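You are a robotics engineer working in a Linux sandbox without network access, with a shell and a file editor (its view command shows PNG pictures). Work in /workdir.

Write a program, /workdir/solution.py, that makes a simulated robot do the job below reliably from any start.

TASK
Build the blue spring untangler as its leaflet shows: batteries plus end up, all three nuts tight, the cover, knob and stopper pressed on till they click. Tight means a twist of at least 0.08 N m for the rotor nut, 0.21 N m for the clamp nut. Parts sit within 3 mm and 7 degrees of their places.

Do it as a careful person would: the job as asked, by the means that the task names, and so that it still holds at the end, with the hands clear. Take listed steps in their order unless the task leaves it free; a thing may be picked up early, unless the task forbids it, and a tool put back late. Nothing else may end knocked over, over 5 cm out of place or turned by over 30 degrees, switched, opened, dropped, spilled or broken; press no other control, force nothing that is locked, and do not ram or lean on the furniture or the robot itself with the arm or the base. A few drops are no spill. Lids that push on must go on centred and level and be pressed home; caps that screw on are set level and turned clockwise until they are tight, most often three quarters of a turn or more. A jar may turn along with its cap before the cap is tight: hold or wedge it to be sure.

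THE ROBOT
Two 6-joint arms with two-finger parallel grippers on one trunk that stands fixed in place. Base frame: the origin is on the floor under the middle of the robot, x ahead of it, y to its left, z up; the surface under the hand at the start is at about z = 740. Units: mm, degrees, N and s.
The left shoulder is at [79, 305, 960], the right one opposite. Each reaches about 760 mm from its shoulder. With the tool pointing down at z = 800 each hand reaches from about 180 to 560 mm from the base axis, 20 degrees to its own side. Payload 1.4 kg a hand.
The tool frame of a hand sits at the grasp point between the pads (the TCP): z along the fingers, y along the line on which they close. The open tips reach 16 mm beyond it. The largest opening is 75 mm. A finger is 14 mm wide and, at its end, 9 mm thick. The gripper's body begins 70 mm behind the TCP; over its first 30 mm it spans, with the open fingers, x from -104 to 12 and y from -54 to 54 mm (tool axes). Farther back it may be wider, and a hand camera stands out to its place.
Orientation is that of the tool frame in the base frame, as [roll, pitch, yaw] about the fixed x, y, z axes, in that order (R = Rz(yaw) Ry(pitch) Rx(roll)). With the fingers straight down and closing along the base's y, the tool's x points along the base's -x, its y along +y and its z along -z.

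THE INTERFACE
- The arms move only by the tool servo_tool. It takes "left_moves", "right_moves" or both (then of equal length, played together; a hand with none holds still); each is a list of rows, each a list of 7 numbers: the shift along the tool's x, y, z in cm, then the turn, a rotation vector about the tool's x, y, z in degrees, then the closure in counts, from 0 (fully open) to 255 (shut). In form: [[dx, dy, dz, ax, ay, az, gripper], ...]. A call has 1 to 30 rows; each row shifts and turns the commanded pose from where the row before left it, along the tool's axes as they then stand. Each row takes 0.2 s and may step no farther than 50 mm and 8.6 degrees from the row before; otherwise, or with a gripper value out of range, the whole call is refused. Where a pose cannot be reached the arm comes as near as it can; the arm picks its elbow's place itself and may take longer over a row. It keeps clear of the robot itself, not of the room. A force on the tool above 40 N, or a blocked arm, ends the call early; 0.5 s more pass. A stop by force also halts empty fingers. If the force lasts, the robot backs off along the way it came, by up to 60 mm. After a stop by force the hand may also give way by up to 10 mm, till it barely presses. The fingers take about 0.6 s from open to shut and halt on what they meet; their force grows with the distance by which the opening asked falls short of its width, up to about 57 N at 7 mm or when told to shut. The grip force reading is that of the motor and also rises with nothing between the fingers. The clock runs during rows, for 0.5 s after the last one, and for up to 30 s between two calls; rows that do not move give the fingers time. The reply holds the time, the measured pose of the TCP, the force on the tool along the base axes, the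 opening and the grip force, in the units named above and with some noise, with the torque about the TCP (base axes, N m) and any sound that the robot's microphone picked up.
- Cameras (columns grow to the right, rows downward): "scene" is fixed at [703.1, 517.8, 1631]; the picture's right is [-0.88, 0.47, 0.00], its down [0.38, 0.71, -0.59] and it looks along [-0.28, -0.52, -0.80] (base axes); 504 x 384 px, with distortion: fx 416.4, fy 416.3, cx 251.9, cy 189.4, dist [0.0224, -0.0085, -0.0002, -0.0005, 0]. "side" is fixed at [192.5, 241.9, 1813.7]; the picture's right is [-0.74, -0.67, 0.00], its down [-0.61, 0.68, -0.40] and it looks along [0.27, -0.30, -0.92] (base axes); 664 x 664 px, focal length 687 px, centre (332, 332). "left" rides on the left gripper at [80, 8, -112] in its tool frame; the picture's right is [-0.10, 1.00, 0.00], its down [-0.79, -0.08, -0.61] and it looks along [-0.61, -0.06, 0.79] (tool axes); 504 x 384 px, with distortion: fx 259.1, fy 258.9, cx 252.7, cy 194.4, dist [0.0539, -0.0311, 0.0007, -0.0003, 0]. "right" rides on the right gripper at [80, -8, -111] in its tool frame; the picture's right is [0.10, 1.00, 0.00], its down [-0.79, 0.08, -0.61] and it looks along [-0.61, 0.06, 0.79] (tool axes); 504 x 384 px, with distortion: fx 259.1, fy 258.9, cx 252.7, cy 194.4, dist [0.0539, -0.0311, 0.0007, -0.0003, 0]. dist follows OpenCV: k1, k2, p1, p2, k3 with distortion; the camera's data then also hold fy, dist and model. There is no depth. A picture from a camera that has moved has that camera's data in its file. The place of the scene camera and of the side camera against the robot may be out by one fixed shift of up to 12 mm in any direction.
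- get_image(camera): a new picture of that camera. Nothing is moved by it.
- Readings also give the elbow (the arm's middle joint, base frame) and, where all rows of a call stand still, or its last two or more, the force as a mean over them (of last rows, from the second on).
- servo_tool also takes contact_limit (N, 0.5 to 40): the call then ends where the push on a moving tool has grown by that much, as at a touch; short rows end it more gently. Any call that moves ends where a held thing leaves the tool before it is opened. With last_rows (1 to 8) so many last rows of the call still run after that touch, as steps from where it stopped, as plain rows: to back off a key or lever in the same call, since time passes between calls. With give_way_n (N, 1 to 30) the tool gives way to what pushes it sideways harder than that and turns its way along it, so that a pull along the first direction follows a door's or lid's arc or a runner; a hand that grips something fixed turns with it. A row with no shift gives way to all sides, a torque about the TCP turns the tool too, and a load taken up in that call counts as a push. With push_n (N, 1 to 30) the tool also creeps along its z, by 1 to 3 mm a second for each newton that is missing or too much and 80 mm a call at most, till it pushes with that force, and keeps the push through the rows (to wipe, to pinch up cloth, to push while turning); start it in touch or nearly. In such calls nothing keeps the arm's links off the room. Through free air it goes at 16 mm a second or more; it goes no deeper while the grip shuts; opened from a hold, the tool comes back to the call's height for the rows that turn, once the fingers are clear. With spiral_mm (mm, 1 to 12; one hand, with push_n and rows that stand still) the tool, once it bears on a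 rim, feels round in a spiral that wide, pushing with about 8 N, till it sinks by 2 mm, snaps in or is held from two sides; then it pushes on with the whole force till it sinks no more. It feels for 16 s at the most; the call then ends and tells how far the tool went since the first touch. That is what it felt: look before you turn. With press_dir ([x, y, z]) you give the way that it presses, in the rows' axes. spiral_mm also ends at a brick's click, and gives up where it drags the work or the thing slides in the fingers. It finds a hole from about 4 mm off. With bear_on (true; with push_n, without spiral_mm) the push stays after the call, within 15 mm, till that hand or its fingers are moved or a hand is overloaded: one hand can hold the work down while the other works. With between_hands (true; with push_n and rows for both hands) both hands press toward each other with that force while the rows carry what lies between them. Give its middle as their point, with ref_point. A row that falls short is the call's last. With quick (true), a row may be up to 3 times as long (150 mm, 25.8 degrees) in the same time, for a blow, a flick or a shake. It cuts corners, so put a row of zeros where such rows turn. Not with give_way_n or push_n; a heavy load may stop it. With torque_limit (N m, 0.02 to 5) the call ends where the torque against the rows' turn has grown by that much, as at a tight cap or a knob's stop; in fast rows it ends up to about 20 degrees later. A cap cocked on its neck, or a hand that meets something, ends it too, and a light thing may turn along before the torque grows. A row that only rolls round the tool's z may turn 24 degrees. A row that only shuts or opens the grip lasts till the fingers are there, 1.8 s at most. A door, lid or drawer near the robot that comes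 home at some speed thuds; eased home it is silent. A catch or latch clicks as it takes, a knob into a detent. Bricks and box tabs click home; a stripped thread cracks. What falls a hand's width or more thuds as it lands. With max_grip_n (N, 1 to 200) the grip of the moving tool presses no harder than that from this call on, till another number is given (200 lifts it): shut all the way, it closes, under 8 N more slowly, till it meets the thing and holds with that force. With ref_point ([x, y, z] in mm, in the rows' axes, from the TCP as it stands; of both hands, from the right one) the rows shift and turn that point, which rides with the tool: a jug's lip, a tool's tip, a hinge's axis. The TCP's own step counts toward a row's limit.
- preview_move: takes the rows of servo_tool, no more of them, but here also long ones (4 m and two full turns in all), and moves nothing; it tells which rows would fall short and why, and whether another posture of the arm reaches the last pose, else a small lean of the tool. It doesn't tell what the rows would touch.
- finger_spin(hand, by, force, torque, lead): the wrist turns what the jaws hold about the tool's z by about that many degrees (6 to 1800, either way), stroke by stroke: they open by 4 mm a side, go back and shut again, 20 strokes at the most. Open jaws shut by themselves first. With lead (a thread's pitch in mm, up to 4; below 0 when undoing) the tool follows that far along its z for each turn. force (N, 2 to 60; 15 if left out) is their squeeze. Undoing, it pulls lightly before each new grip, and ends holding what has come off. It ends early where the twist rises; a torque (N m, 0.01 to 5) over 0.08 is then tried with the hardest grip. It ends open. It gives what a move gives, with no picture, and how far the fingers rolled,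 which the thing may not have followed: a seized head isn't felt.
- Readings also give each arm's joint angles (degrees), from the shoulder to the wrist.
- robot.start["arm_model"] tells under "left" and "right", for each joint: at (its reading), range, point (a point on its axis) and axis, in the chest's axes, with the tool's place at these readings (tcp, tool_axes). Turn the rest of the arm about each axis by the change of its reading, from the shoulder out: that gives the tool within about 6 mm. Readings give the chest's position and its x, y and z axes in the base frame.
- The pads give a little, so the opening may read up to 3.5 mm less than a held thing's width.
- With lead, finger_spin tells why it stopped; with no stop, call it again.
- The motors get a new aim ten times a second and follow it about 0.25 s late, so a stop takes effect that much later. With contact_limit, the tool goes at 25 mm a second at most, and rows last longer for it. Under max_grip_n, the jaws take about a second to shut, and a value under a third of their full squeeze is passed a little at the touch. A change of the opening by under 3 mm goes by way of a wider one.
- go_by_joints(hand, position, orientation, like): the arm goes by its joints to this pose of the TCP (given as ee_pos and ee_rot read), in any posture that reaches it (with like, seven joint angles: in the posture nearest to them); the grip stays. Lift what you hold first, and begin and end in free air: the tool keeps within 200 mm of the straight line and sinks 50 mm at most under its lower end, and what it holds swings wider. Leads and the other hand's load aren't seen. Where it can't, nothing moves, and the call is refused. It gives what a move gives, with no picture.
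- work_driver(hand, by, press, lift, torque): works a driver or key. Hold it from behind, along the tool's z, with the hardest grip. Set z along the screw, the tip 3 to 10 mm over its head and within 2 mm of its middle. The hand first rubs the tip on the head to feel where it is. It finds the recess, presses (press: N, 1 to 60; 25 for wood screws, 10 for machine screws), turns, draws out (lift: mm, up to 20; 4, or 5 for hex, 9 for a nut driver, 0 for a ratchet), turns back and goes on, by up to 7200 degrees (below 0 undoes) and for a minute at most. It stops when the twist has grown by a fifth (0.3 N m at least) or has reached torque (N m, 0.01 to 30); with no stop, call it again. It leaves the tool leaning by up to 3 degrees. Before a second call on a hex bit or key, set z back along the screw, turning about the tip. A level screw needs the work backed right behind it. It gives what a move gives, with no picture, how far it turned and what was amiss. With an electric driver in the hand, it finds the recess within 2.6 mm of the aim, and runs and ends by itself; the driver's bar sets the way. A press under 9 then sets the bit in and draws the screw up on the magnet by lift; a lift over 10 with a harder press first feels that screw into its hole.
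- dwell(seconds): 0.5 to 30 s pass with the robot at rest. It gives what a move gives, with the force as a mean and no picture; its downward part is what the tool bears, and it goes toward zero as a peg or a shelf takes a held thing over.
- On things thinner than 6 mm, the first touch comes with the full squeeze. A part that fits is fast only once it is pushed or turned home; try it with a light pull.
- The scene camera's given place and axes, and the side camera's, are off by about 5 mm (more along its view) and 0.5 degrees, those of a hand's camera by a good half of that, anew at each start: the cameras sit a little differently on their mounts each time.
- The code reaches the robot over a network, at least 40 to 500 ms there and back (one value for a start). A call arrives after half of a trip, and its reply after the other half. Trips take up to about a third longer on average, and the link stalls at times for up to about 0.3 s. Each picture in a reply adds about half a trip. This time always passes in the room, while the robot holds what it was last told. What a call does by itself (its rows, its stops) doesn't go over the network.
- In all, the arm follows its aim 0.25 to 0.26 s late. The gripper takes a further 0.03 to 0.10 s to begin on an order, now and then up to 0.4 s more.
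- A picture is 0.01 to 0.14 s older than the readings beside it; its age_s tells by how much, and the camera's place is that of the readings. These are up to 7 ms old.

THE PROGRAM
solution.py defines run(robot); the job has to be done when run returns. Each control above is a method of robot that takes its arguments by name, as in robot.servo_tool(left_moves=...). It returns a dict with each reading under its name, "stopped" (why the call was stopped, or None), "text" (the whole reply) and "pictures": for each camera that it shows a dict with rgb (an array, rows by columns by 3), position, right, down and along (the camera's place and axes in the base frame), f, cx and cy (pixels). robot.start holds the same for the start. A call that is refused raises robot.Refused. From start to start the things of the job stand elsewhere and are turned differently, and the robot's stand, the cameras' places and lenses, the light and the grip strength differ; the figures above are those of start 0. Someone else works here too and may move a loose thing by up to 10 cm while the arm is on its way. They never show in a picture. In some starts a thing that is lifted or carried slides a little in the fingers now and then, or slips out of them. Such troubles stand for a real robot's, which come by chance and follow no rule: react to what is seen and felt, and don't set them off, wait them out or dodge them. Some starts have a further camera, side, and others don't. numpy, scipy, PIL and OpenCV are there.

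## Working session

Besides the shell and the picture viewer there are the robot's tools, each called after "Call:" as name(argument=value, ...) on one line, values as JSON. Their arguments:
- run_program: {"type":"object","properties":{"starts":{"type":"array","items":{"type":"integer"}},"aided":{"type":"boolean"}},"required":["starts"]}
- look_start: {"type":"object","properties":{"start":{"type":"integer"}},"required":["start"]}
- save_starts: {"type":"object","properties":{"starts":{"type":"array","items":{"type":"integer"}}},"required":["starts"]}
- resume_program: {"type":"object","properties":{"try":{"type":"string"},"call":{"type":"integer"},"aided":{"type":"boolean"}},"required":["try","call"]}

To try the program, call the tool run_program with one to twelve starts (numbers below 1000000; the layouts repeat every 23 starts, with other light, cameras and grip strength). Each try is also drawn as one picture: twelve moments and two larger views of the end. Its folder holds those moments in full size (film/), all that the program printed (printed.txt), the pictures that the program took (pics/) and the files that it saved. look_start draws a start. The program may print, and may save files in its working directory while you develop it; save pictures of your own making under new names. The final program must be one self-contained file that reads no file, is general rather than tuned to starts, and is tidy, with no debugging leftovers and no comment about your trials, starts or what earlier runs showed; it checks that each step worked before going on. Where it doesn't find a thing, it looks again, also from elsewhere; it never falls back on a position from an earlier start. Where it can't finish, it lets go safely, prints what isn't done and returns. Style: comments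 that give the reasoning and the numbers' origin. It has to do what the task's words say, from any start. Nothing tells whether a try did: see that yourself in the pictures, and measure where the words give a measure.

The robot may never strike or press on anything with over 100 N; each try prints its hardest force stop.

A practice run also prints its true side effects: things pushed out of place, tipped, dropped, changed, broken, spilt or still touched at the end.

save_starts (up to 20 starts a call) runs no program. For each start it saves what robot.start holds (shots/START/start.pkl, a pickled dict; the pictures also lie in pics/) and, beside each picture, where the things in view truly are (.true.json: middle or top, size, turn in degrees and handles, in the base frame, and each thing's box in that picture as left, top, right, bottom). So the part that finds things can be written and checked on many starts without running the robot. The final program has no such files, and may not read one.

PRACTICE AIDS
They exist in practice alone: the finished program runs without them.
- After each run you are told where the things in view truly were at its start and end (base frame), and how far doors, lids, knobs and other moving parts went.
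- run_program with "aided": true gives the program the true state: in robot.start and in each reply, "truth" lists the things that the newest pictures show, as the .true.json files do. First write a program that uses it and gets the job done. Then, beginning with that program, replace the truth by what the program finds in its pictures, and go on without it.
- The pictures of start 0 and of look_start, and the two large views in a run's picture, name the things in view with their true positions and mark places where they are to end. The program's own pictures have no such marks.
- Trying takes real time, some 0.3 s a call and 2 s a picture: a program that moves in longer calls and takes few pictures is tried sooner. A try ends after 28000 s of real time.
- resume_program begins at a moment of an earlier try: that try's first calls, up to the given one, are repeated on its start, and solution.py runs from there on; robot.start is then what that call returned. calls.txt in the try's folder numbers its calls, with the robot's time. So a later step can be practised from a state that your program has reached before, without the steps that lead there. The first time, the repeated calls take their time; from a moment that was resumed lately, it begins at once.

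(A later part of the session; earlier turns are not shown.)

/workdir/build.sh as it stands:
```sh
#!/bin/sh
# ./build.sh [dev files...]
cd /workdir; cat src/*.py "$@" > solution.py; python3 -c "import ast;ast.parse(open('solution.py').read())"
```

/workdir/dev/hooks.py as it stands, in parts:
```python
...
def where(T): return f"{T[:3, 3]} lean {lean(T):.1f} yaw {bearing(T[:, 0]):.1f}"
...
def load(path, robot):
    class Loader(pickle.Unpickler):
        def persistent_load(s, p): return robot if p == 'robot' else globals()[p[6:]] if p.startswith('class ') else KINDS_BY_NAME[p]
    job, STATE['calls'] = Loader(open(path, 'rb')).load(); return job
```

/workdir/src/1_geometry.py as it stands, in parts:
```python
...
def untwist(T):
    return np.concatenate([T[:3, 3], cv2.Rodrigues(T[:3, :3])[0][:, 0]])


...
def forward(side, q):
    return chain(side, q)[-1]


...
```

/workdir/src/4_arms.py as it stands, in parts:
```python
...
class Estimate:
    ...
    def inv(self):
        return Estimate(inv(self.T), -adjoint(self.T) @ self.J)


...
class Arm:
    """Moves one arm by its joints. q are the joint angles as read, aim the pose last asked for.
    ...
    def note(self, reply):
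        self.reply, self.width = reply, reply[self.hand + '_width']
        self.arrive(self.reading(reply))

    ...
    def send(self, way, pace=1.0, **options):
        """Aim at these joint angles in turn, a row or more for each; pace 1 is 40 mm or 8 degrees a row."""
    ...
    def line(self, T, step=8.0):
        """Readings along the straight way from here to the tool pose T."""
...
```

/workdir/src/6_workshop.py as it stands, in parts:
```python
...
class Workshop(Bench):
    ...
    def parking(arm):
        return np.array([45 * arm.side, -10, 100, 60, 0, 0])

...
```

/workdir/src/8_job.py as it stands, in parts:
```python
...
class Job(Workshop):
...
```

Call:
run_program(starts=[18,0], aided=true)

```text
start 18: the program ran to its end; ended at 865 s after 365 calls; force stops 0; side effects: tangle cover is still touched; picture: runs/010_start18/film.png
truly, at the start (base frame, mm): battery cell middle [428.0, 136.0, 765.0], turned -47.0 degrees; beater peg middle [572.0, -396.0, 756.0], turned -56.0 degrees; battery cell middle [546.0, 144.0, 765.0], turned -35.0 degrees; beater peg middle [298.0, -267.0, 756.0], turned 21.0 degrees; spacer ring middle [483.0, 69.0, 745.0], turned -33.0 degrees; beater rotor middle [370.0, 23.0, 748.0], turned -177.0 degrees; untangler drum middle [583.0, -481.0, 770.0], turned -34.0 degrees; outlet chute middle [460.0, -447.0, 754.0], turned -45.0 degrees; spring cup middle [313.0, 132.0, 759.0], turned -59.0 degrees; drum plate middle [587.0, -276.0, 744.0], turned -16.0 degrees; feed hopper middle [505.0, -274.0, 761.0], turned 10.0 degrees; battery cover middle [574.0, 37.0, 754.0], turned -102.0 degrees; speed knob middle [368.0, -200.0, 749.0], turned -155.0 degrees; rotor nut middle [378.0,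 -123.0, 749.0], turned 79.0 degrees; clamp nut middle [616.0, -176.0, 748.0], turned -115.0 degrees; clamp nut middle [312.0, -48.0, 748.0], turned -52.0 degrees
truly, at the end (base frame, mm): battery cell middle [557.0, -42.0, 775.0], turned -120.0 degrees; beater peg middle [572.0, -396.0, 756.0], turned -56.0 degrees; battery cell middle [523.0, -43.0, 775.0], turned -31.0 degrees; beater peg middle [298.0, -267.0, 756.0], turned 21.0 degrees; spacer ring middle [483.0, 69.0, 745.0], turned -33.0 degrees; beater rotor middle [370.0, 23.0, 748.0], turned -177.0 degrees; untangler drum middle [583.0, -481.0, 770.0], turned -34.0 degrees; outlet chute middle [460.0, -447.0, 754.0], turned -45.0 degrees; spring cup middle [313.0, 132.0, 759.0], turned -59.0 degrees; drum plate middle [587.0, -276.0, 744.0], turned -16.0 degrees; feed hopper middle [505.0, -274.0, 761.0], turned 10.0 degrees; battery cover middle [540.0, -44.0, 806.0], turned -90.0 degrees; speed knob middle [454.0, -51.0, 777.0], turned -101.0 degrees; rotor nut middle [378.0, -123.0, 749.0], turned 79.0 degrees; clamp nut middle [616.0, -176.0, 748.0], turned -115.0 degrees; clamp nut middle [312.0, -48.0, 748.0], turned -52.0 degrees
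Setback('the left arm does not get where it is sent')
cpu 85.902983123 365 115

start 0: the program ran to its end; ended at 433 s after 159 calls; force stops 0; side effects: tangle cell1 is still touched; picture: runs/010_start0/film.png
truly, at the start (base frame, mm): battery cell middle [569.0, 79.0, 765.0], turned -48.0 degrees; beater peg middle [530.0, -442.0, 756.0], turned 145.0 degrees; battery cell middle [513.0, 144.0, 765.0], turned 168.0 degrees; beater peg middle [587.0, -424.0, 756.0], turned 83.0 degrees; spacer ring middle [508.0, 216.0, 745.0], turned 103.0 degrees; beater rotor middle [367.0, 182.0, 748.0], turned 138.0 degrees; untangler drum middle [467.0, -480.0, 770.0], turned 150.0 degrees; outlet chute middle [296.0, -284.0, 754.0], turned -169.0 degrees; spring cup middle [431.0, 55.0, 759.0], turned 11.0 degrees; drum plate middle [555.0, -278.0, 744.0], turned -2.0 degrees; feed hopper middle [530.0, -334.0, 761.0], turned -129.0 degrees; battery cover middle [675.0, 185.0, 754.0], turned -142.0 degrees; speed knob middle [331.0, 103.0, 749.0], turned 79.0 degrees; rotor nut middle [723.0, -454.0, 749.0], turned -96.0 degrees; clamp nut middle [363.0, -127.0, 748.0], turned 13.0 degrees; clamp nut middle [275.0, -137.0, 748.0], turned 101.0 degrees
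truly, at the end (base frame, mm): battery cell middle [557.0, -43.0, 775.0], turned -50.0 degrees; beater peg middle [530.0, -442.0, 756.0], turned 145.0 degrees; battery cell middle [523.0, -42.0, 805.0], turned 179.0 degrees; beater peg middle [587.0, -424.0, 756.0], turned 83.0 degrees; spacer ring middle [508.0, 216.0, 745.0], turned 103.0 degrees; beater rotor middle [367.0, 182.0, 748.0], turned 138.0 degrees; untangler drum middle [467.0, -480.0, 770.0], turned 150.0 degrees; outlet chute middle [296.0, -284.0, 754.0], turned -169.0 degrees; spring cup middle [431.0, 55.0, 759.0], turned 11.0 degrees; drum plate middle [555.0, -278.0, 744.0], turned -2.0 degrees; feed hopper middle [530.0, -334.0, 761.0], turned -129.0 degrees; battery cover middle [675.0, 185.0, 754.0], turned -142.0 degrees; speed knob middle [331.0, 103.0, 749.0], turned 79.0 degrees; rotor nut middle [723.0, -454.0, 749.0], turned -96.0 degrees; clamp nut middle [363.0, -127.0, 748.0], turned 13.0 degrees; clamp nut middle [275.0, -137.0, 748.0], turned 101.0 degrees
Setback('the left arm does not get where it is sent')
cpu 55.219492551 159 50
```

```bash
cd /workdir; sed -n '/STEP battery/,$p' runs/010_start0/log.txt | sed 's/ sd .*\] ->/ ->/; s/ sd .*//' | cut -c1-190 | awk '/STEP/{n++} n==2' | sed -n '/insert/,$p' | head -70
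```

```text
 132   362s insert battery 
 133   366s   park right 
 135   374s     settle calls 2 miss 2.9 sag [-1. -3. -7. -0.  2.  1.]
 135   374s  travel left   [-39.1  54.9  55.9  39.   12.8  28.6] miss 2.9
 135   374s  watch  36.7
 136   383s   travel right  [  4.9  11.3 131.1 -11.   44.1  29.4] miss 6.4
 137   383s    l base ok  sh 0.69 pr 0.60 n 967 d 253 dx [ 1.3 -0.5  0.7  0.1 -0.2  0.3]
 137   383s    l part ok  sh 0.96 pr 0.89 n 161 d 169 dx [-0.2 -0.6  0.  -0.6  0.2 -0. ] -> [-10.6 103.5  56.8] lean 0.6 yaw -90.5
 141   395s    settle calls 4 miss 4.8 sag [ -0.  -3. -10.   1.   4.   2.]
 141   395s  align  0.5
 142   395s     r base ok  sh 0.86 pr 0.78 n 639 d 251 dx [ 0.2  0.   0.1 -0.1 -0.3  0.2]
 142   395s     r part ok  sh 0.94 pr 0.89 n 67 d 301 dx [ 1.3 -0.1 -0.9 -0.  -0.  -0.1] -> [-12.6 101.8  41.9] lean 0.5 yaw -90.2
 143   395s     l base ok  sh 0.68 pr 0.59 n 978 d 243 dx [-0.7 -1.6  0.6  0.  -0.1 -0.1]
 143   395s     l part ok  sh 0.90 pr 0.81 n 154 d 169 dx [-0.  -0.2  0.1 -0.1 -0.   0.1] -> [-12.1 103.4  41.1] lean 0.7 yaw -90.0
 147   407s     settle calls 4 miss 4.0 sag [-0. -2. -7.  0.  3.  1.]
 148   407s     r base ok  sh 0.85 pr 0.78 n 643 d 249 dx [-0.1 -0.1  0.2  0.1 -0.1  0.1]
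 148   407s     r part ok  sh 0.89 pr 0.84 n 72 d 299 dx [ 0.2  0.  -0.5  0.1 -0.1 -0. ] -> [ -8.2 101.4  50.2] lean 0.5 yaw -90.0
 149   407s     l base ok  sh 0.66 pr 0.57 n 979 d 246 dx [-0.2 -0.5 -0.3  0.  -0.1  0. ]
 149   407s     l part ok  sh 0.95 pr 0.88 n 162 d 169 dx [-0.2 -0.2  0.1 -0.2  0.1  0.1] -> [ -8.9 101.4  49.8] lean 0.3 yaw -90.0
 153   420s     settle calls 4 miss 2.2 sag [-0. -3. -9.  1.  3. -0.]
 154   420s     r base ok  sh 0.85 pr 0.77 n 643 d 249 dx [-0.1  0.1  0.2  0.1 -0.   0.1]
 154   420s     r part ok  sh 0.94 pr 0.89 n 67 d 302 dx [-0.5  0.8  0.1 -0.  -0.   0.1] -> [-10.1 104.   45.2] lean 0.2 yaw -89.6
 155   420s     l base ok  sh 0.69 pr 0.59 n 964 d 245 dx [ 1.   0.9  0.   0.  -0.   0.2]
 155   420s     l part ok  sh 0.96 pr 0.88 n 160 d 169 dx [-0.1 -0.2  0.  -0.1  0.   0.1] -> [-10.6 103.4  45.5] lean 0.3 yaw -89.7
 159   433s  line 1521, in align
    arm.settle(arm.q + arm.nudging(here[:3, 3]) @ error, 0.4, joints=self.FINE)
    ~~~~~~~~~~^^^^^^^^^^^^^^^^^^^^^^^^^^^^^^^^^^^^^^^^^^^^^^^^^^^^^^^^^^^^^^^^^
  File "solution.py", line 1685, in settle
    c = STATE['calls']; _settle(self, q, *a, **k); log(f"  settle calls {STATE['calls'] - c} miss {self.miss(q):.1f} sag {np.round(self.sag * 10)}")
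                        ~~~~~~~^^^^^^^^^^^^^^^^^^
  File "solution.py", line 822, in settle
    raise Setback(f'the {self.hand} arm does not get where it is sent')
<run_path>.Setback: the left arm does not get where it is sent
```

```bash
cd /workdir; grep -h "settle\|travel\|grip\|lower\|wiggle\|text\|plan\|STEP" runs/010_start18/log.txt | sed -n '/STEP/,$p' | cut -c1-170 | head -120; sed -n 150,160p runs/010_start0/calls.txt
```

```text
  39   100s STEP battery
  40   103s  travel left  [-20.2  45.6  78.4  52.2 -21.1 -37.9] miss 8.9
  43   113s  travel right  [48.  50.9 73.7 18.   8.4  6.3] miss 7.7
  44   113s plan battery battery battery right cost 3 53/35>-20/35 open 41/41 tcp [-3.9 -0.7 53. ] final True cpu 30
  48   126s     settle calls 4 miss 2.0 sag [-1. -3.  1.  1. -1.  1.]
  48   126s  travel right   [50.2 50.8 67.5 27.   0.5  1.6] miss 2.0
  52   136s    settle calls 3 miss 0.8 sag [-0. -4.  2.  1.  0.  1.]
  54   140s    settle calls 1 miss 1.0 sag [-0. -4.  2.  1.  0.  1.]
  56   143s    settle calls 1 miss 1.1 sag [-0. -4.  2.  1.  0.  1.]
  57   145s  grip 0.0 30.0 w 24.8 force 28.0
  59   151s    settle calls 2 miss 2.3 sag [ 0. -7. -3.  0. -1.  1.]
  61   159s     settle calls 1 miss 2.1 sag [ 0. -7. -3.  0. -1.  1.]
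  61   159s  travel right   [ 33.8  56.4  53.5  47.7 -30.1 -48.2] miss 2.1
  62   167s   travel left  [-14.3  25.9 123.7 -20.3 -46.7 -73. ] miss 6.8
  67   180s    settle calls 4 miss 2.0 sag [-1. -6.  2. -6. -2.  0.]
  73   192s     settle calls 4 miss 4.3 sag [-1. -7.  4. -7. -1. -1.]
  79   203s     settle calls 4 miss 1.5 sag [-1. -6. -3. -2. -2. -0.]
  85   216s     settle calls 4 miss 3.4 sag [-1. -7.  3. -5. -1.  0.]
  91   228s     settle calls 4 miss 3.0 sag [-1. -8.  4. -7. -3.  1.]
  97   239s     settle calls 4 miss 1.7 sag [-1. -8.  4. -5. -3.  0.]
  98   242s  lower 9.4 [ 24.7 103.9  44.3] lean 1.2 yaw -30.1 w 24.7 F [1.8, 1.6, -0.4]
  99   248s  wiggle 1.5 2.0 [ 18.8 102.7  37.6] lean 0.5 yaw -29.8 w 24.7 F [-0.5, -0.9, -0.5]
 100   252s  lower 31.6 [ 19.8 104.3  11.4] lean 0.6 yaw -29.9 w 24.7 F [-4.3, -3.1, 0.0]
 102   255s  grip 41.2 w 40.7 force 0.1
 104   262s    settle calls 2 miss 1.7 sag [ 1. -4. -0. -3. -1.  1.]
 106   262s STEP battery
 108   272s  travel left  [-23.9  39.2  95.9  19.6  -6.8 -72.6] miss 5.1
 110   279s  travel left  [-22.5  38.8  95.5  21.3  32.2  81. ] miss 4.3
 111   279s plan battery battery battery left cost 2 -15/35>-10/35 open 41/41 tcp [-1.4  3.8 53. ] final True cpu 43
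 112   286s     settle calls 1 miss 2.8 sag [0. 0. 0. 0. 0. 0.]
 112   286s  travel left   [-17.7  37.2  92.4  15.8   0.7   2.6] miss 2.8
 114   290s    settle calls 1 miss 1.8 sag [0. 0. 0. 0. 0. 0.]
 119   301s    settle calls 4 miss 3.7 sag [-1. -1. -3.  4.  1.  2.]
 124   312s    settle calls 4 miss 1.7 sag [ 0.  1. -5.  2. -1.  0.]
 125   314s  grip 0.0 30.0 w 24.9 force 28.1
 127   320s    settle calls 2 miss 1.1 sag [-1. -2. -6. -1.  1.  1.]
 129   325s     settle calls 1 miss 1.7 sag [-1. -2. -6. -1.  1.  1.]
 129   325s  travel left   [-38.8  53.7  59.7  35.6  15.   24.9] miss 1.7
 130   333s   travel right  [  4.3  19.3 118.8   2.9  38.9 -20.2] miss 9.7
 134   342s    settle calls 3 miss 0.6 sag [-1. -1. -8. -3.  1.  2.]
 140   354s     settle calls 4 miss 2.0 sag [-1. -4. -6.  1.  1.  3.]
 146   366s     settle calls 4 miss 2.3 sag [-1. -2. -8.  2.  4.  3.]
 152   378s     settle calls 4 miss 1.2 sag [-1. -3. -5. -1.  2.  1.]
 158   389s     settle calls 4 miss 2.8 sag [-1. -2. -7. -2.  2.  1.]
 164   402s     settle calls 4 miss 0.8 sag [-1. -4. -6. -3.  2.  1.]
 165   404s  lower 10.2 [-5.1 98.8 44. ] lean 1.6 yaw 60.0 w 24.9 F [2.4, -1.7, -0.3]
 166   411s  wiggle 1.5 2.0 [-6.1 99.3 44.3] lean 1.5 yaw 60.1 w 24.9 F [3.8, -3.2, 0.4]
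 167   417s  wiggle 1.5 3.5 [ -8.2 100.   43.7] lean 1.1 yaw 60.3 w 25.0 F [-0.5, 0.6, -0.1]
 171   428s    settle calls 4 miss 3.4 sag [-1. -2. -7. -2.  2.  3.]
 177   440s     settle calls 4 miss 0.6 sag [-1. -3. -3. -5.  2.  3.]
 183   452s     settle calls 4 miss 2.4 sag [-1. -2. -3. -4.  3.  2.]
 189   464s     settle calls 4 miss 1.7 sag [-1. -2. -7. -1.  3.  4.]
 195   476s     settle calls 4 miss 2.6 sag [ -1.  -2. -11.   1.   3.   3.]
 201   488s     settle calls 4 miss 3.4 sag [ -1.  -0. -14.   3.   1.   3.]
 202   490s  lower 7.1 [-8.5 98.5 43.8] lean 0.9 yaw 59.7 w 24.9 F [-2.0, 2.0, -0.3]
 203   496s  wiggle 1.5 2.0 [-14.6 102.1  35.8] lean 1.0 yaw 59.8 w 24.9 F [-3.6, 3.4, -1.0]
 204   500s  lower 29.8 [-12.8 100.4  12.5] lean 0.8 yaw 59.9 w 24.5 F [-0.4, 1.3, 0.0]
 205   507s  wiggle 4.0 2.0 [-14.4 102.8   9.6] lean 1.7 yaw 60.1 w 24.5 F [1.3, -1.2, 2.0]
 207   509s  grip 41.2 w 41.7 force 0.0
 209   516s    settle calls 2 miss 2.3 sag [-1. -0. -3.  3.  1.  2.]
 211   516s STEP speed knob
 212   521s  travel right  [ 17.8  21.5 122.8  16.6  -2.5  -6.7] miss 10.8
 215   530s  travel left  [-53.7  60.3  58.7  27.4 -21.5 -21.3] miss 8.5
 216   530s plan speed knob speed knob speed knob right cost 1 25/15>80/15 open 42/42 tcp [ 0.  0. 21.] final True cpu 62
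 218   546s     settle calls 1 miss 2.0 sag [0. 0. 0. 0. 0. 0.]
 218   546s  travel right   [ 18.9  19.9 122.7  23.2  -0.6   5.4] miss 2.0
 220   550s    settle calls 1 miss 1.0 sag [0. 0. 0. 0. 0. 0.]
 223   556s    settle calls 2 miss 0.9 sag [ 2.  0.  2. -2. -0. -1.]
 225   558s  grip 0.0 30.0 w 25.0 force 28.7
 226   562s    settle calls 1 miss 2.0 sag [ 2.  0.  2. -2. -0. -1.]
 228   568s     settle calls 1 miss 2.5 sag [ 2.  0.  2. -2. -0. -1.]
 228   568s  travel right   [33.  46.7 71.3 52.6  8.9 45. ] miss 2.5
 231   578s    settle calls 2 miss 0.9 sag [ 1. -1.  0. -1. -1. -1.]
 237   590s     settle calls 4 miss 1.3 sag [ 1. -1.  1. -3. -2. -0.]
 243   601s     settle calls 4 miss 3.4 sag [ 1. -1. -0. -4. -1.  1.]
 249   613s     settle calls 4 miss 2.0 sag [ 0. -1.  3. -4. -1.  1.]
 255   625s     settle calls 4 miss 3.9 sag [ 0. -2. -2. -2. -2.  1.]
 261   637s     settle calls 4 miss 3.9 sag [ 0.  1. -2. -2. -1.  1.]
 262   640s  lower 12.9 [-76.9  96.4  38.8] lean 1.3 yaw -10.0 w 25.0 F [1.0, 1.4, -0.1]
 263   646s  wiggle 1.5 2.0 [-76.1  96.7  38.3] lean 1.1 yaw -9.7 w 25.0 F [-1.2, -1.2, 1.1]
 264   652s  wiggle 1.5 3.5 [-74.6  97.9  38.4] lean 1.2 yaw -9.5 w 25.0 F [0.8, 0.7, -0.4]
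 265   655s    settle calls 1 miss 0.8 sag [ 0.  1. -2. -2. -1.  1.]
 271   667s     settle calls 4 miss 1.9 sag [ 0.  0.  1. -5. -2.  1.]
 277   679s     settle calls 4 miss 0.9 sag [ 0.  2. -2. -4. -2. -1.]
 283   691s     settle calls 4 miss 1.9 sag [ 0. -0.  0. -5. -2. -1.]
 287   697s     settle calls 2 miss 0.4 sag [ 0.  1. -4. -2. -2. -0.]
 290   701s  lower 10.1 [-80.7  94.4  35.1] lean 0.5 yaw -10.3 w 25.0 F [1.2, 0.6, 0.1]
 291   704s  lower 10.1 [-80.2  92.8  28.5] lean 0.5 yaw -10.4 w 25.0 F [-1.9, -1.3, -0.7]
 299   717s  grip 41.6 w 41.8 force 0.2
 301   724s    settle calls 2 miss 0.8 sag [ 2.  3. -1. -2. -1. -1.]
 303   724s STEP battery cover
 304   728s  travel right  [34.2 55.3 58.2 45.1 12.  91.3] miss 11.3
 307   741s  travel left  [-26.1  53.1  72.4  15.8  -1.3   5.6] miss 7.4
 308   741s plan battery cover battery cover battery cover left cost 3 -12/43>0/43 open 56/56 tcp [-6.  0. 25.] final True cpu 76
 309   745s     settle calls 1 miss 2.8 sag [0. 0. 0. 0. 0. 0.]
 309   745s  travel left   [-29.7  50.   80.3   8.9  12.   13.4] miss 2.8
 312   752s    settle calls 2 miss 0.8 sag [-1.  1. -6.  3.  2.  1.]
 314   755s    settle calls 1 miss 1.1 sag [-1.  1. -6.  3.  2.  1.]
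 319   766s    settle calls 4 miss 1.2 sag [ 0.  2. -7.  3.  1.  1.]
 320   768s  grip 0.0 30.0 w 39.2 force 28.6
 321   772s    settle calls 1 miss 2.9 sag [ 0.  2. -7.  3.  1.  1.]
 323   777s     settle calls 1 miss 2.9 sag [ 0.  2. -7.  3.  1.  1.]
 323   777s  travel left   [-40.5  54.3  61.4  29.4  25.6  32.5] miss 2.9
 329   793s     settle calls 4 miss 0.6 sag [ 0. -1. -9.  2.  3.  1.]
 335   805s    settle calls 4 miss 2.3 sag [-1. -2. -3. -1.  1.  1.]
 341   817s     settle calls 4 miss 1.3 sag [-1. -0. -3. -1. -0. -0.]
 347   829s     settle calls 4 miss 2.1 sag [-1. -3. -5.  3.  0.  2.]
 353   841s     settle calls 4 miss 3.0 sag [ -1.   0. -10.   4.   2.   1.]
 359   853s     settle calls 4 miss 3.6 sag [ -1.   5. -11.   3.  -0.  -1.]
    arm.settle(arm.q + arm.nudging(here[:3, 3]) @ error, 0.4, joints=self.FINE)
  File "solution.py", line 1685, in settle
    c = STATE['calls']; _settle(self, q, *a, **k); log(f"  settle calls {STATE['calls'] - c} miss {self.miss(q):.1f} sag {np.round(self.sag * 10)}")
  File "solution.py", line 822, in settle
150 411.9 s servo_tool
151 414.7 s servo_tool
152 417.6 s servo_tool
153 420.4 s servo_tool
154 420.7 s get_image
155 421.6 s get_image
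156 424.8 s servo_tool
157 427.5 s servo_tool
158 430.2 s servo_tool
159 432.9 s servo_tool
```

```bash
cd /workdir; sed -n 1,53p dev/ex3.py | cut -c1-220; sed -n 14,36p dev/ex4.py | cut -c1-220
```

```text
LOG=[];FR=[]
def run(robot):
    cmd={}
    def keep(r): return {k:v for k,v in r.items() if k not in('text','truth','pictures')}
    def go(h,T):
        q=ik(h,T)
        r=robot.go_by_joints(hand=h,position=[float(x) for x in T[:3,3]],orientation=euler(T),like=j_of(h,q));cmd[h]=T;FR.append((h,'go',q,keep(r)));return r
    def path(h,qs,tag,g=0,**kw):
        rows=[]
        for q in qs:
            T=fk(h,q);D=inv(cmd[h])@T;rows.append([*(D[:3,3]/10).tolist(),*np.degrees(logr(D[:3,:3])).tolist(),g]);cmd[h]=T
        r=robot.servo_tool(**{h+'_moves':rows},**kw);FR.append((h,tag,np.array(qs),keep(r)));return r
    def snap(h,tag):
        r=robot.get_image(camera=h);LOG.append((h,tag,FR[-1][3],r['pictures'][h],len(FR)))
    p=robot.start['pictures']['scene']
    hsv=cv2.cvtColor(p['rgb'],cv2.COLOR_RGB2HSV)
    m=((hsv[...,0]>95)&(hsv[...,0]<112)&(hsv[...,1]>70)).astype(np.uint8)
    m=cv2.morphologyEx(m,cv2.MORPH_OPEN,np.ones((5,5)))
    n,l,st,c=cv2.connectedComponentsWithStats(m);u,v=c[1+np.argmax(st[1:,4])]
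    r=cam_of(p)[:3,:3]@[(u-p['cx'])/p['f'],(v-p['cy'])/p['f'],1];B=p['position']+r*(765-p['position'][2])/r[2]
    h='left' if B[1]>0 else 'right';o='right' if h=='left' else 'left';s=1 if h=='left' else -1
    go(o,fk(o,[-45*s,-10,100,60,0,0]))
    a0=math.degrees(math.atan2(B[1]-SH[h][1],B[0]-SH[h][0]))
    T=look_pose(h,B+[0,0,15],a0,42,290,0,12);q0=ik(h,T);print(q0)
    go(h,T)
    for k in range(3): snap(h,'ring')
    q=q0.copy()
    # all joints together: out, then small steps on, then small steps back
    for sg in (np.array([1,1,-1,1,1,1.]),np.array([-1,-1,-1,-1,1,-1.])):
        for d,n in ((-3,3),(0,1),(3,3),(0,1),(0,5),(.3,1),(.3,1),(-.3,1),(-.3,1),(-.3,1),(-.3,1),(-.3,1),(-.3,1),(-.3,1),(-.3,1),(-.3,1),(-.3,1),(3,10),(-3,10),(2.4,3)):
            path(h,[q+sg*d*(k+1)/n for k in range(n)],'step');q=q+sg*d
            if d!=0 and (abs(d)>1 or len(FR)%2): snap(h,'step')
    # decaying shake
    for amp,n,per in ((1.2,14,2),(1.2,14,4),(1.5,28,4),(.8,14,4)):
        for d in (2,-2):
            q=q+d*np.array([1,1,-1,1,1,1.]);sg=np.array([1,1,-1,1,1,1.])
            path(h,[q-sg*d/2,q]+[q+sg*amp*(1-k/n)*(1 if (k%per)<per/2 else -1) for k in range(n-1)]+[q],f'shake{amp},{n},{per}');snap(h,'shake')
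    # the hands seen by each other
    go(h,fk(h,[45*s,-10,100,60,0,0]))
    for a,b,sa in ((o,h,-s),(h,o,s)):
        c=np.array([360,30*sa,960.])
        for k,(yaw,tilt) in enumerate(((0,0),(-60*sa,0),(-130*sa,0),(-50*sa,50))):
            Ta=pose(Rz(yaw)@Ry(-tilt)@DOWN,c)
            if ik(a,Ta) is None: print('no',yaw);continue
            try:
                go(a,Ta)
                for az,el,dist in ((50*sa,5,300),(70*sa,25,300))[:1+(k<2)]:
                    Tb=look_pose(b,c+[0,0,50],az,el,dist,0,18)
                    if ik(b,Tb) is None: print('nob',az);continue
                    go(b,Tb);snap(b,'hand')
            except robot.Refused as e: print(e)
        go(b,fk(b,[-45*sa,-10,100,60,0,0]));go(a,fk(a,[45*sa,-10,100,60,0,0]))
    pickle.dump((robot.start,LOG,FR),open('log.pkl','wb'))
        for q in qs:
            T=fk(h,q);D=inv(cmd[h])@T;rows.append([*(D[:3,3]/10).tolist(),*np.degrees(logr(D[:3,:3])).tolist(),G[h]]);cmd[h]=T
        r=robot.servo_tool(**{h+'_moves':rows},**kw);FR.append((h,tag,np.array(qs),keep(r),want));return r
    def snap(h,tag):
        r=robot.get_image(camera=h);LOG.append((h,tag,FR[-1][3],r['pictures'][h],len(FR)))
    things=robot.start['truth']
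    for h,s in (('left',1),('right',-1)):
        q=np.array([35*s,-5,100,60,0,0.]);go(h,fk(h,q))
        for g in (0,50,100,150,200,255):
            G[h]=g;path(h,[q]*5,'grip');snap(h,'finger')
    h,s=('left',1) if robot.start['left_ee_pos'][2]>robot.start['right_ee_pos'][2] else ('right',-1)
    spots=[(x,y*s) for x in range(380,460,20) for y in range(300,520,20)]
    x,y=max(spots,key=lambda p:min(np.hypot(p[0]-d-t['centre'][0],p[1]-t['centre'][1]) for t in things for d in (0,60,120)))
    def at(z,tilt,az=0,dx=0,dy=0): return ik(h,pose(Rz(az)@Ry(-tilt)@DOWN,(x+dx,y+dy,z)))
    rng=np.random.default_rng(1)
    for mode in ('ff','dither','dither2','ffshake'):
        for tilt,az in ((25,0),(35,30)):
            go(h,fk(h,at(900,tilt,az)));last=at(900,tilt,az);sg=np.zeros(6)
            for z in (880,870,862,856,852,848,840):
                goal=at(z,tilt,az,*rng.normal(0,.7,2));n=3 if mode=='ff' else 8
                d=goal-last;sg=np.where(np.abs(d)>.08,np.sign(d),0)
                if mode=='ff': qs=[last+d*(k+1)/n+sg*BAND for k in range(n)]
                elif mode=='dither': qs=[last+d*min(1,(k+1)/4)+BAND*[1,1,-1,1,1,1]*(-1)**k*a for k,a in enumerate((1.8,1.8,1.7,1.6,1.5,1.35,1.2,1.05,0))]
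```

```bash
cd /workdir; cat > dev/run2.py <<'E'
def run(robot):
    job = Job(robot); rng = np.random.default_rng(0); D = []; B = np.abs(Arm.STICK)
    for arm in job.arms: arm.send([job.parking(arm)])
    def both(ways, tag):
        rows = {}
        for arm, way in zip(job.arms, ways):
            rows[arm.hand + '_moves'] = []
            for q in way:
                T = forward(arm.side, q); x = untwist(inv(arm.aim) @ T); arm.aim = T
                rows[arm.hand + '_moves'].append(np.r_[x[:3] / 10, np.degrees(x[3:])].tolist() + [0])
        r = robot.servo_tool(**rows)
        for arm in job.arms: arm.note(r)
        D.append((tag, np.array(ways), np.array([arm.q for arm in job.arms]), r['stopped']))
    for p, q0 in enumerate(([35, 42, 56, 42, 13, 28], [35, 25, 85, 45, -20, -40], [35, 0, 122, 40, 0, 5])):
        Q = np.array([np.array(q0) * [s, 1, 1, 1, 1, 1] for s in (1, -1)], float)
        for arm, q in zip(job.arms, Q): arm.send([q])
        x = np.zeros((2, 6)); sg = np.ones((2, 6))
        for k in range(60):
            flip = (rng.random((2, 6)) < .15) | (x * sg > 3); sg = np.where(flip, -sg, sg)
            x = x + sg * rng.choice([0, .15, .3, .3, .6, 1.5], (2, 6))
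            both((Q + x * B)[:, None], (p, 'step'))
        for name, amps, per in (('a', Arm.DYING, 1), ('b', list(np.linspace(2.8, .9, 14)) + [0], 1), ('c', list(np.repeat(np.linspace(1.6, .7, 8), 2)) + [0], 2))[:3]:
            for k in range(7):
                g = Q + rng.uniform(-1, 1, (2, 6)) * B
                both(np.array([g + Arm.STICK * a * (-1) ** (i // per) for i, a in enumerate(amps)]).transpose(1, 0, 2), (p, name))
    pickle.dump(D, open('D.pkl', 'wb'))
E
./build.sh dev/hooks.py dev/run2.py
```

```text
(no output)
```

Call:
run_program(starts=[0,18,7])

```text
start 0: the program ran to its end; ended at 462 s after 253 calls; force stops 0; side effects: none; picture: runs/011_start0/film.png
truly, at the start (base frame, mm): battery cell middle [569.0, 79.0, 765.0], turned -48.0 degrees; beater peg middle [530.0, -442.0, 756.0], turned 145.0 degrees; battery cell middle [513.0, 144.0, 765.0], turned 168.0 degrees; beater peg middle [587.0, -424.0, 756.0], turned 83.0 degrees; spacer ring middle [508.0, 216.0, 745.0], turned 103.0 degrees; beater rotor middle [367.0, 182.0, 748.0], turned 138.0 degrees; untangler drum middle [467.0, -480.0, 770.0], turned 150.0 degrees; outlet chute middle [296.0, -284.0, 754.0], turned -169.0 degrees; spring cup middle [431.0, 55.0, 759.0], turned 11.0 degrees; drum plate middle [555.0, -278.0, 744.0], turned -2.0 degrees; feed hopper middle [530.0, -334.0, 761.0], turned -129.0 degrees; battery cover middle [675.0, 185.0, 754.0], turned -142.0 degrees; speed knob middle [331.0, 103.0, 749.0], turned 79.0 degrees; rotor nut middle [723.0, -454.0, 749.0], turned -96.0 degrees; clamp nut middle [363.0, -127.0, 748.0], turned 13.0 degrees; clamp nut middle [275.0, -137.0, 748.0], turned 101.0 degrees
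truly, at the end (base frame, mm): battery cell middle [569.0, 79.0, 765.0], turned -48.0 degrees; beater peg middle [530.0, -442.0, 756.0], turned 145.0 degrees; battery cell middle [513.0, 144.0, 765.0], turned 168.0 degrees; beater peg middle [587.0, -424.0, 756.0], turned 83.0 degrees; spacer ring middle [508.0, 216.0, 745.0], turned 103.0 degrees; beater rotor middle [367.0, 182.0, 748.0], turned 138.0 degrees; untangler drum middle [467.0, -480.0, 770.0], turned 150.0 degrees; outlet chute middle [296.0, -284.0, 754.0], turned -169.0 degrees; spring cup middle [431.0, 55.0, 759.0], turned 11.0 degrees; drum plate middle [555.0, -278.0, 744.0], turned -2.0 degrees; feed hopper middle [530.0, -334.0, 761.0], turned -129.0 degrees; battery cover middle [675.0, 185.0, 754.0], turned -142.0 degrees; speed knob middle [331.0, 103.0, 749.0], turned 79.0 degrees; rotor nut middle [723.0, -454.0, 749.0], turned -96.0 degrees; clamp nut middle [363.0, -127.0, 748.0], turned 13.0 degrees; clamp nut middle [275.0, -137.0, 748.0], turned 101.0 degrees

start 18: the program ran to its end; ended at 433 s after 253 calls; force stops 0; side effects: none; picture: runs/011_start18/film.png
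truly, at the start (base frame, mm): battery cell middle [428.0, 136.0, 765.0], turned -47.0 degrees; beater peg middle [572.0, -396.0, 756.0], turned -56.0 degrees; battery cell middle [546.0, 144.0, 765.0], turned -35.0 degrees; beater peg middle [298.0, -267.0, 756.0], turned 21.0 degrees; spacer ring middle [483.0, 69.0, 745.0], turned -33.0 degrees; beater rotor middle [370.0, 23.0, 748.0], turned -177.0 degrees; untangler drum middle [583.0, -481.0, 770.0], turned -34.0 degrees; outlet chute middle [460.0, -447.0, 754.0], turned -45.0 degrees; spring cup middle [313.0, 132.0, 759.0], turned -59.0 degrees; drum plate middle [587.0, -276.0, 744.0], turned -16.0 degrees; feed hopper middle [505.0, -274.0, 761.0], turned 10.0 degrees; battery cover middle [574.0, 37.0, 754.0], turned -102.0 degrees; speed knob middle [368.0, -200.0, 749.0], turned -155.0 degrees; rotor nut middle [378.0, -123.0, 749.0], turned 79.0 degrees; clamp nut middle [616.0, -176.0, 748.0], turned -115.0 degrees; clamp nut middle [312.0, -48.0, 748.0], turned -52.0 degrees
truly, at the end (base frame, mm): battery cell middle [428.0, 136.0, 765.0], turned -47.0 degrees; beater peg middle [572.0, -396.0, 756.0], turned -56.0 degrees; battery cell middle [546.0, 144.0, 765.0], turned -35.0 degrees; beater peg middle [298.0, -267.0, 756.0], turned 21.0 degrees; spacer ring middle [483.0, 69.0, 745.0], turned -33.0 degrees; beater rotor middle [370.0, 23.0, 748.0], turned -177.0 degrees; untangler drum middle [583.0, -481.0, 770.0], turned -34.0 degrees; outlet chute middle [460.0, -447.0, 754.0], turned -45.0 degrees; spring cup middle [313.0, 132.0, 759.0], turned -59.0 degrees; drum plate middle [587.0, -276.0, 744.0], turned -16.0 degrees; feed hopper middle [505.0, -274.0, 761.0], turned 10.0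 degrees; battery cover middle [574.0, 37.0, 754.0], turned -102.0 degrees; speed knob middle [368.0, -200.0, 749.0], turned -155.0 degrees; rotor nut middle [378.0, -123.0, 749.0], turned 79.0 degrees; clamp nut middle [616.0, -176.0, 748.0], turned -115.0 degrees; clamp nut middle [312.0, -48.0, 748.0], turned -52.0 degrees

start 7: the program ran to its end; ended at 392 s after 253 calls; force stops 0; side effects: none; picture: runs/011_start7/film.png
truly, at the start (base frame, mm): battery cell middle [673.0, 392.0, 765.0], turned 40.0 degrees; beater peg middle [280.0, 181.0, 756.0], turned 2.0 degrees; battery cell middle [558.0, 231.0, 765.0], turned -170.0 degrees; beater peg middle [587.0, -91.0, 756.0], turned 158.0 degrees; spacer ring middle [355.0, 330.0, 745.0], turned -20.0 degrees; beater rotor middle [449.0, 296.0, 748.0], turned 84.0 degrees; untangler drum middle [652.0, -199.0, 770.0], turned 113.0 degrees; outlet chute middle [313.0, -3.0, 754.0], turned 106.0 degrees; spring cup middle [587.0, 318.0, 759.0], turned -33.0 degrees; drum plate middle [541.0, -215.0, 744.0], turned -94.0 degrees; feed hopper middle [377.0, -260.0, 761.0], turned -176.0 degrees; battery cover middle [463.0, 385.0, 754.0], turned -136.0 degrees; speed knob middle [625.0, 86.0, 749.0], turned 146.0 degrees; rotor nut middle [308.0, 46.0, 749.0], turned 36.0 degrees; clamp nut middle [362.0, 212.0, 748.0], turned 104.0 degrees; clamp nut middle [328.0, 159.0, 748.0], turned -15.0 degrees
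truly, at the end (base frame, mm): battery cell middle [673.0, 392.0, 765.0], turned 40.0 degrees; beater peg middle [280.0, 181.0, 756.0], turned 2.0 degrees; battery cell middle [558.0, 231.0, 765.0], turned -170.0 degrees; beater peg middle [587.0, -91.0, 756.0], turned 158.0 degrees; spacer ring middle [355.0, 330.0, 745.0], turned -20.0 degrees; beater rotor middle [449.0, 296.0, 748.0], turned 84.0 degrees; untangler drum middle [652.0, -199.0, 770.0], turned 113.0 degrees; outlet chute middle [313.0, -3.0, 754.0], turned 106.0 degrees; spring cup middle [587.0, 318.0, 759.0], turned -33.0 degrees; drum plate middle [541.0, -215.0, 744.0], turned -94.0 degrees; feed hopper middle [377.0, -260.0, 761.0], turned -176.0 degrees; battery cover middle [463.0, 385.0, 754.0], turned -136.0 degrees; speed knob middle [625.0, 86.0, 749.0], turned 146.0 degrees; rotor nut middle [308.0, 46.0, 749.0], turned 36.0 degrees; clamp nut middle [362.0, 212.0, 748.0], turned 104.0 degrees; clamp nut middle [328.0, 159.0, 748.0], turned -15.0 degrees
```

```bash
cd /workdir; cat > f1.py <<'E'
import pickle,numpy as np,cv2,glob
np.set_printoptions(precision=2,suppress=True,linewidth=200)
im=np.full((900,1500,3),255,np.uint8)
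for si,s in enumerate((0,18,7)):
    D=pickle.load(open(f'runs/011_start{s}/D.pkl','rb'))
    for p in range(3):
        S=[d for d in D if d[0]==(p,'step')];c=np.array([d[1][:,-1] for d in S]);q=np.array([d[2] for d in S]);e=c-q
        for a in range(2):
            print(s,p,'lr'[a],'hi',np.percentile(e[:,a],92,axis=0),'lo',np.percentile(e[:,a],8,axis=0),end=' ')
            for n in 'abc':
                r=np.array([d[1][a,-1]-d[2][a] for d in D if d[0]==(p,n)]);print(n,(np.sqrt((r**2).mean(0))*100).round().astype(int),end=' ')
            print()
        if si==0:
          for j in range(6):
            B=[.26,.82,.55,.6,.55,.45][j];o=np.array([j*250+125,p*300+150]);m=c[:,0,j].mean()
            P=(o+np.c_[c[:,0,j]-m,-(q[:,0,j]-m)]/B*27).astype(np.int32);cv2.polylines(im,[P],False,(200,150,150))
            for u in P: cv2.circle(im,tuple(map(int,u)),2,(0,0,200),-1)
            cv2.line(im,tuple(map(int,o+[-110,110])),tuple(map(int,o+[110,-110])),(0,160,0))
cv2.imwrite('v/a.png',im)
E
python3 f1.py
```

```text
0 0 l hi [0.3  0.94 0.62 0.53 0.56 0.39] lo [-0.18 -1.34 -0.65 -0.71 -0.7  -0.34] a [11 19 47 21 15 18] b [12 33 64 30 11 18] c [14 19 31 20 12  7] 
0 0 r hi [0.24 0.76 0.68 0.26 0.59 0.5 ] lo [-0.12 -1.39 -0.29 -0.72 -0.57 -0.49] a [10 58 54 49  8 13] b [ 9 44 36 44  8  7] c [11 34 37 35 17 11] 
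0 1 l hi [0.32 0.92 0.49 0.43 0.45 0.36] lo [-0.09 -0.92 -0.52 -0.84 -0.64 -0.47] a [19 12 24 18  8  9] b [11 11 20 16 12 17] c [12 11 34 28 13 12] 
0 1 r hi [0.36 0.74 0.5  0.36 0.51 0.27] lo [-0.09 -1.02 -0.32 -0.89 -0.44 -0.57] a [ 8 35 27 24 10 18] b [11 15 14 12 14 17] c [17 27 21 23 11 16] 
0 2 l hi [0.41 0.7  0.45 0.5  0.69 0.24] lo [-0.02 -0.69 -0.62 -0.87 -0.75 -0.52] a [17 18 22 19 14 14] b [11  8 11 19  8 13] c [11  9 15 15 10 13] 
0 2 r hi [0.48 0.54 0.73 0.39 0.56 0.2 ] lo [ 0.14 -0.98 -0.24 -0.72 -0.56 -0.76] a [17 27 30 34 10 17] b [20 27 28 37 17 23] c [22 23 18 19 13 28] 
18 0 l hi [0.19 0.87 0.73 0.72 0.54 0.47] lo [-0.25 -1.49 -0.83 -0.8  -0.63 -0.27] a [13 36 42 25 11 13] b [11 39 54 28 12 16] c [ 9 23 39 28 14  8] 
18 0 r hi [0.28 0.78 0.9  0.48 0.48 0.48] lo [-0.29 -1.28 -0.46 -0.97 -0.64 -0.46] a [15 44 66 57 10 15] b [ 7 45 48 39 10 10] c [ 9 51 55 39 11 15] 
18 1 l hi [0.33 0.73 0.57 0.41 0.38 0.39] lo [-0.12 -0.87 -0.45 -0.97 -0.61 -0.48] a [12 31 28 18 13 12] b [11 24 22 25 11 17] c [11 16 22 38 11 11] 
18 1 r hi [0.32 0.75 0.68 0.46 0.63 0.38] lo [-0.17 -1.19 -0.36 -1.09 -0.5  -0.52] a [18 33 16 15 16 14] b [11 36 23 22 17 13] c [10 30 37 19  9 14] 
18 2 l hi [0.41 0.71 0.64 0.26 0.63 0.33] lo [-0.03 -0.56 -0.46 -1.   -0.61 -0.53] a [22 15 11 18 17 14] b [ 9 11 10  9 15 13] c [ 8 22 15 20  9  8] 
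18 2 r hi [0.5  0.37 0.66 0.54 0.49 0.16] lo [-0.07 -0.89 -0.31 -0.82 -0.57 -0.79] a [19 15 23 33  9 21] b [27 30 30 30 13 28] c [28 20 23 30 19 31] 
7 0 l hi [0.3  0.83 0.59 0.3  0.42 0.33] lo [-0.19 -1.29 -0.55 -0.5  -0.56 -0.32] a [ 8 25 47 28 11 17] b [10 13 32 36 14 10] c [10 25 36 46 12  9] 
7 0 r hi [0.28 0.78 0.61 0.37 0.54 0.45] lo [-0.23 -1.35 -0.22 -0.94 -0.63 -0.4 ] a [ 8 35 40 40 12  9] b [ 7 30 34 38  8  6] c [ 3 46 44 43  7  7] 
7 1 l hi [0.37 0.86 0.55 0.25 0.4  0.3 ] lo [-0.11 -0.88 -0.58 -0.94 -0.53 -0.47] a [16 17 14 17 10  7] b [11 18 27 14 15 13] c [ 5  9 12 14 10  8] 
7 1 r hi [0.22 0.69 0.52 0.21 0.64 0.35] lo [-0.13 -1.15 -0.21 -0.97 -0.46 -0.52] a [ 9 27 16 14 16 11] b [10 15 16 26 10  7] c [ 7 22 14 15 14  5] 
7 2 l hi [0.43 0.68 0.6  0.22 0.64 0.17] lo [-0.   -0.56 -0.42 -0.96 -0.66 -0.49] a [13 11  9 11 12  9] b [12  8 13 25  8  9] c [12  8 14 17 18 14] 
7 2 r hi [0.46 0.45 0.76 0.43 0.66 0.06] lo [-0.03 -0.85 -0.28 -0.93 -0.61 -0.66] a [18 18 24 38 17 22] b [22 24 27 30 10 25] c [12 17 20 24 17 13] 
```

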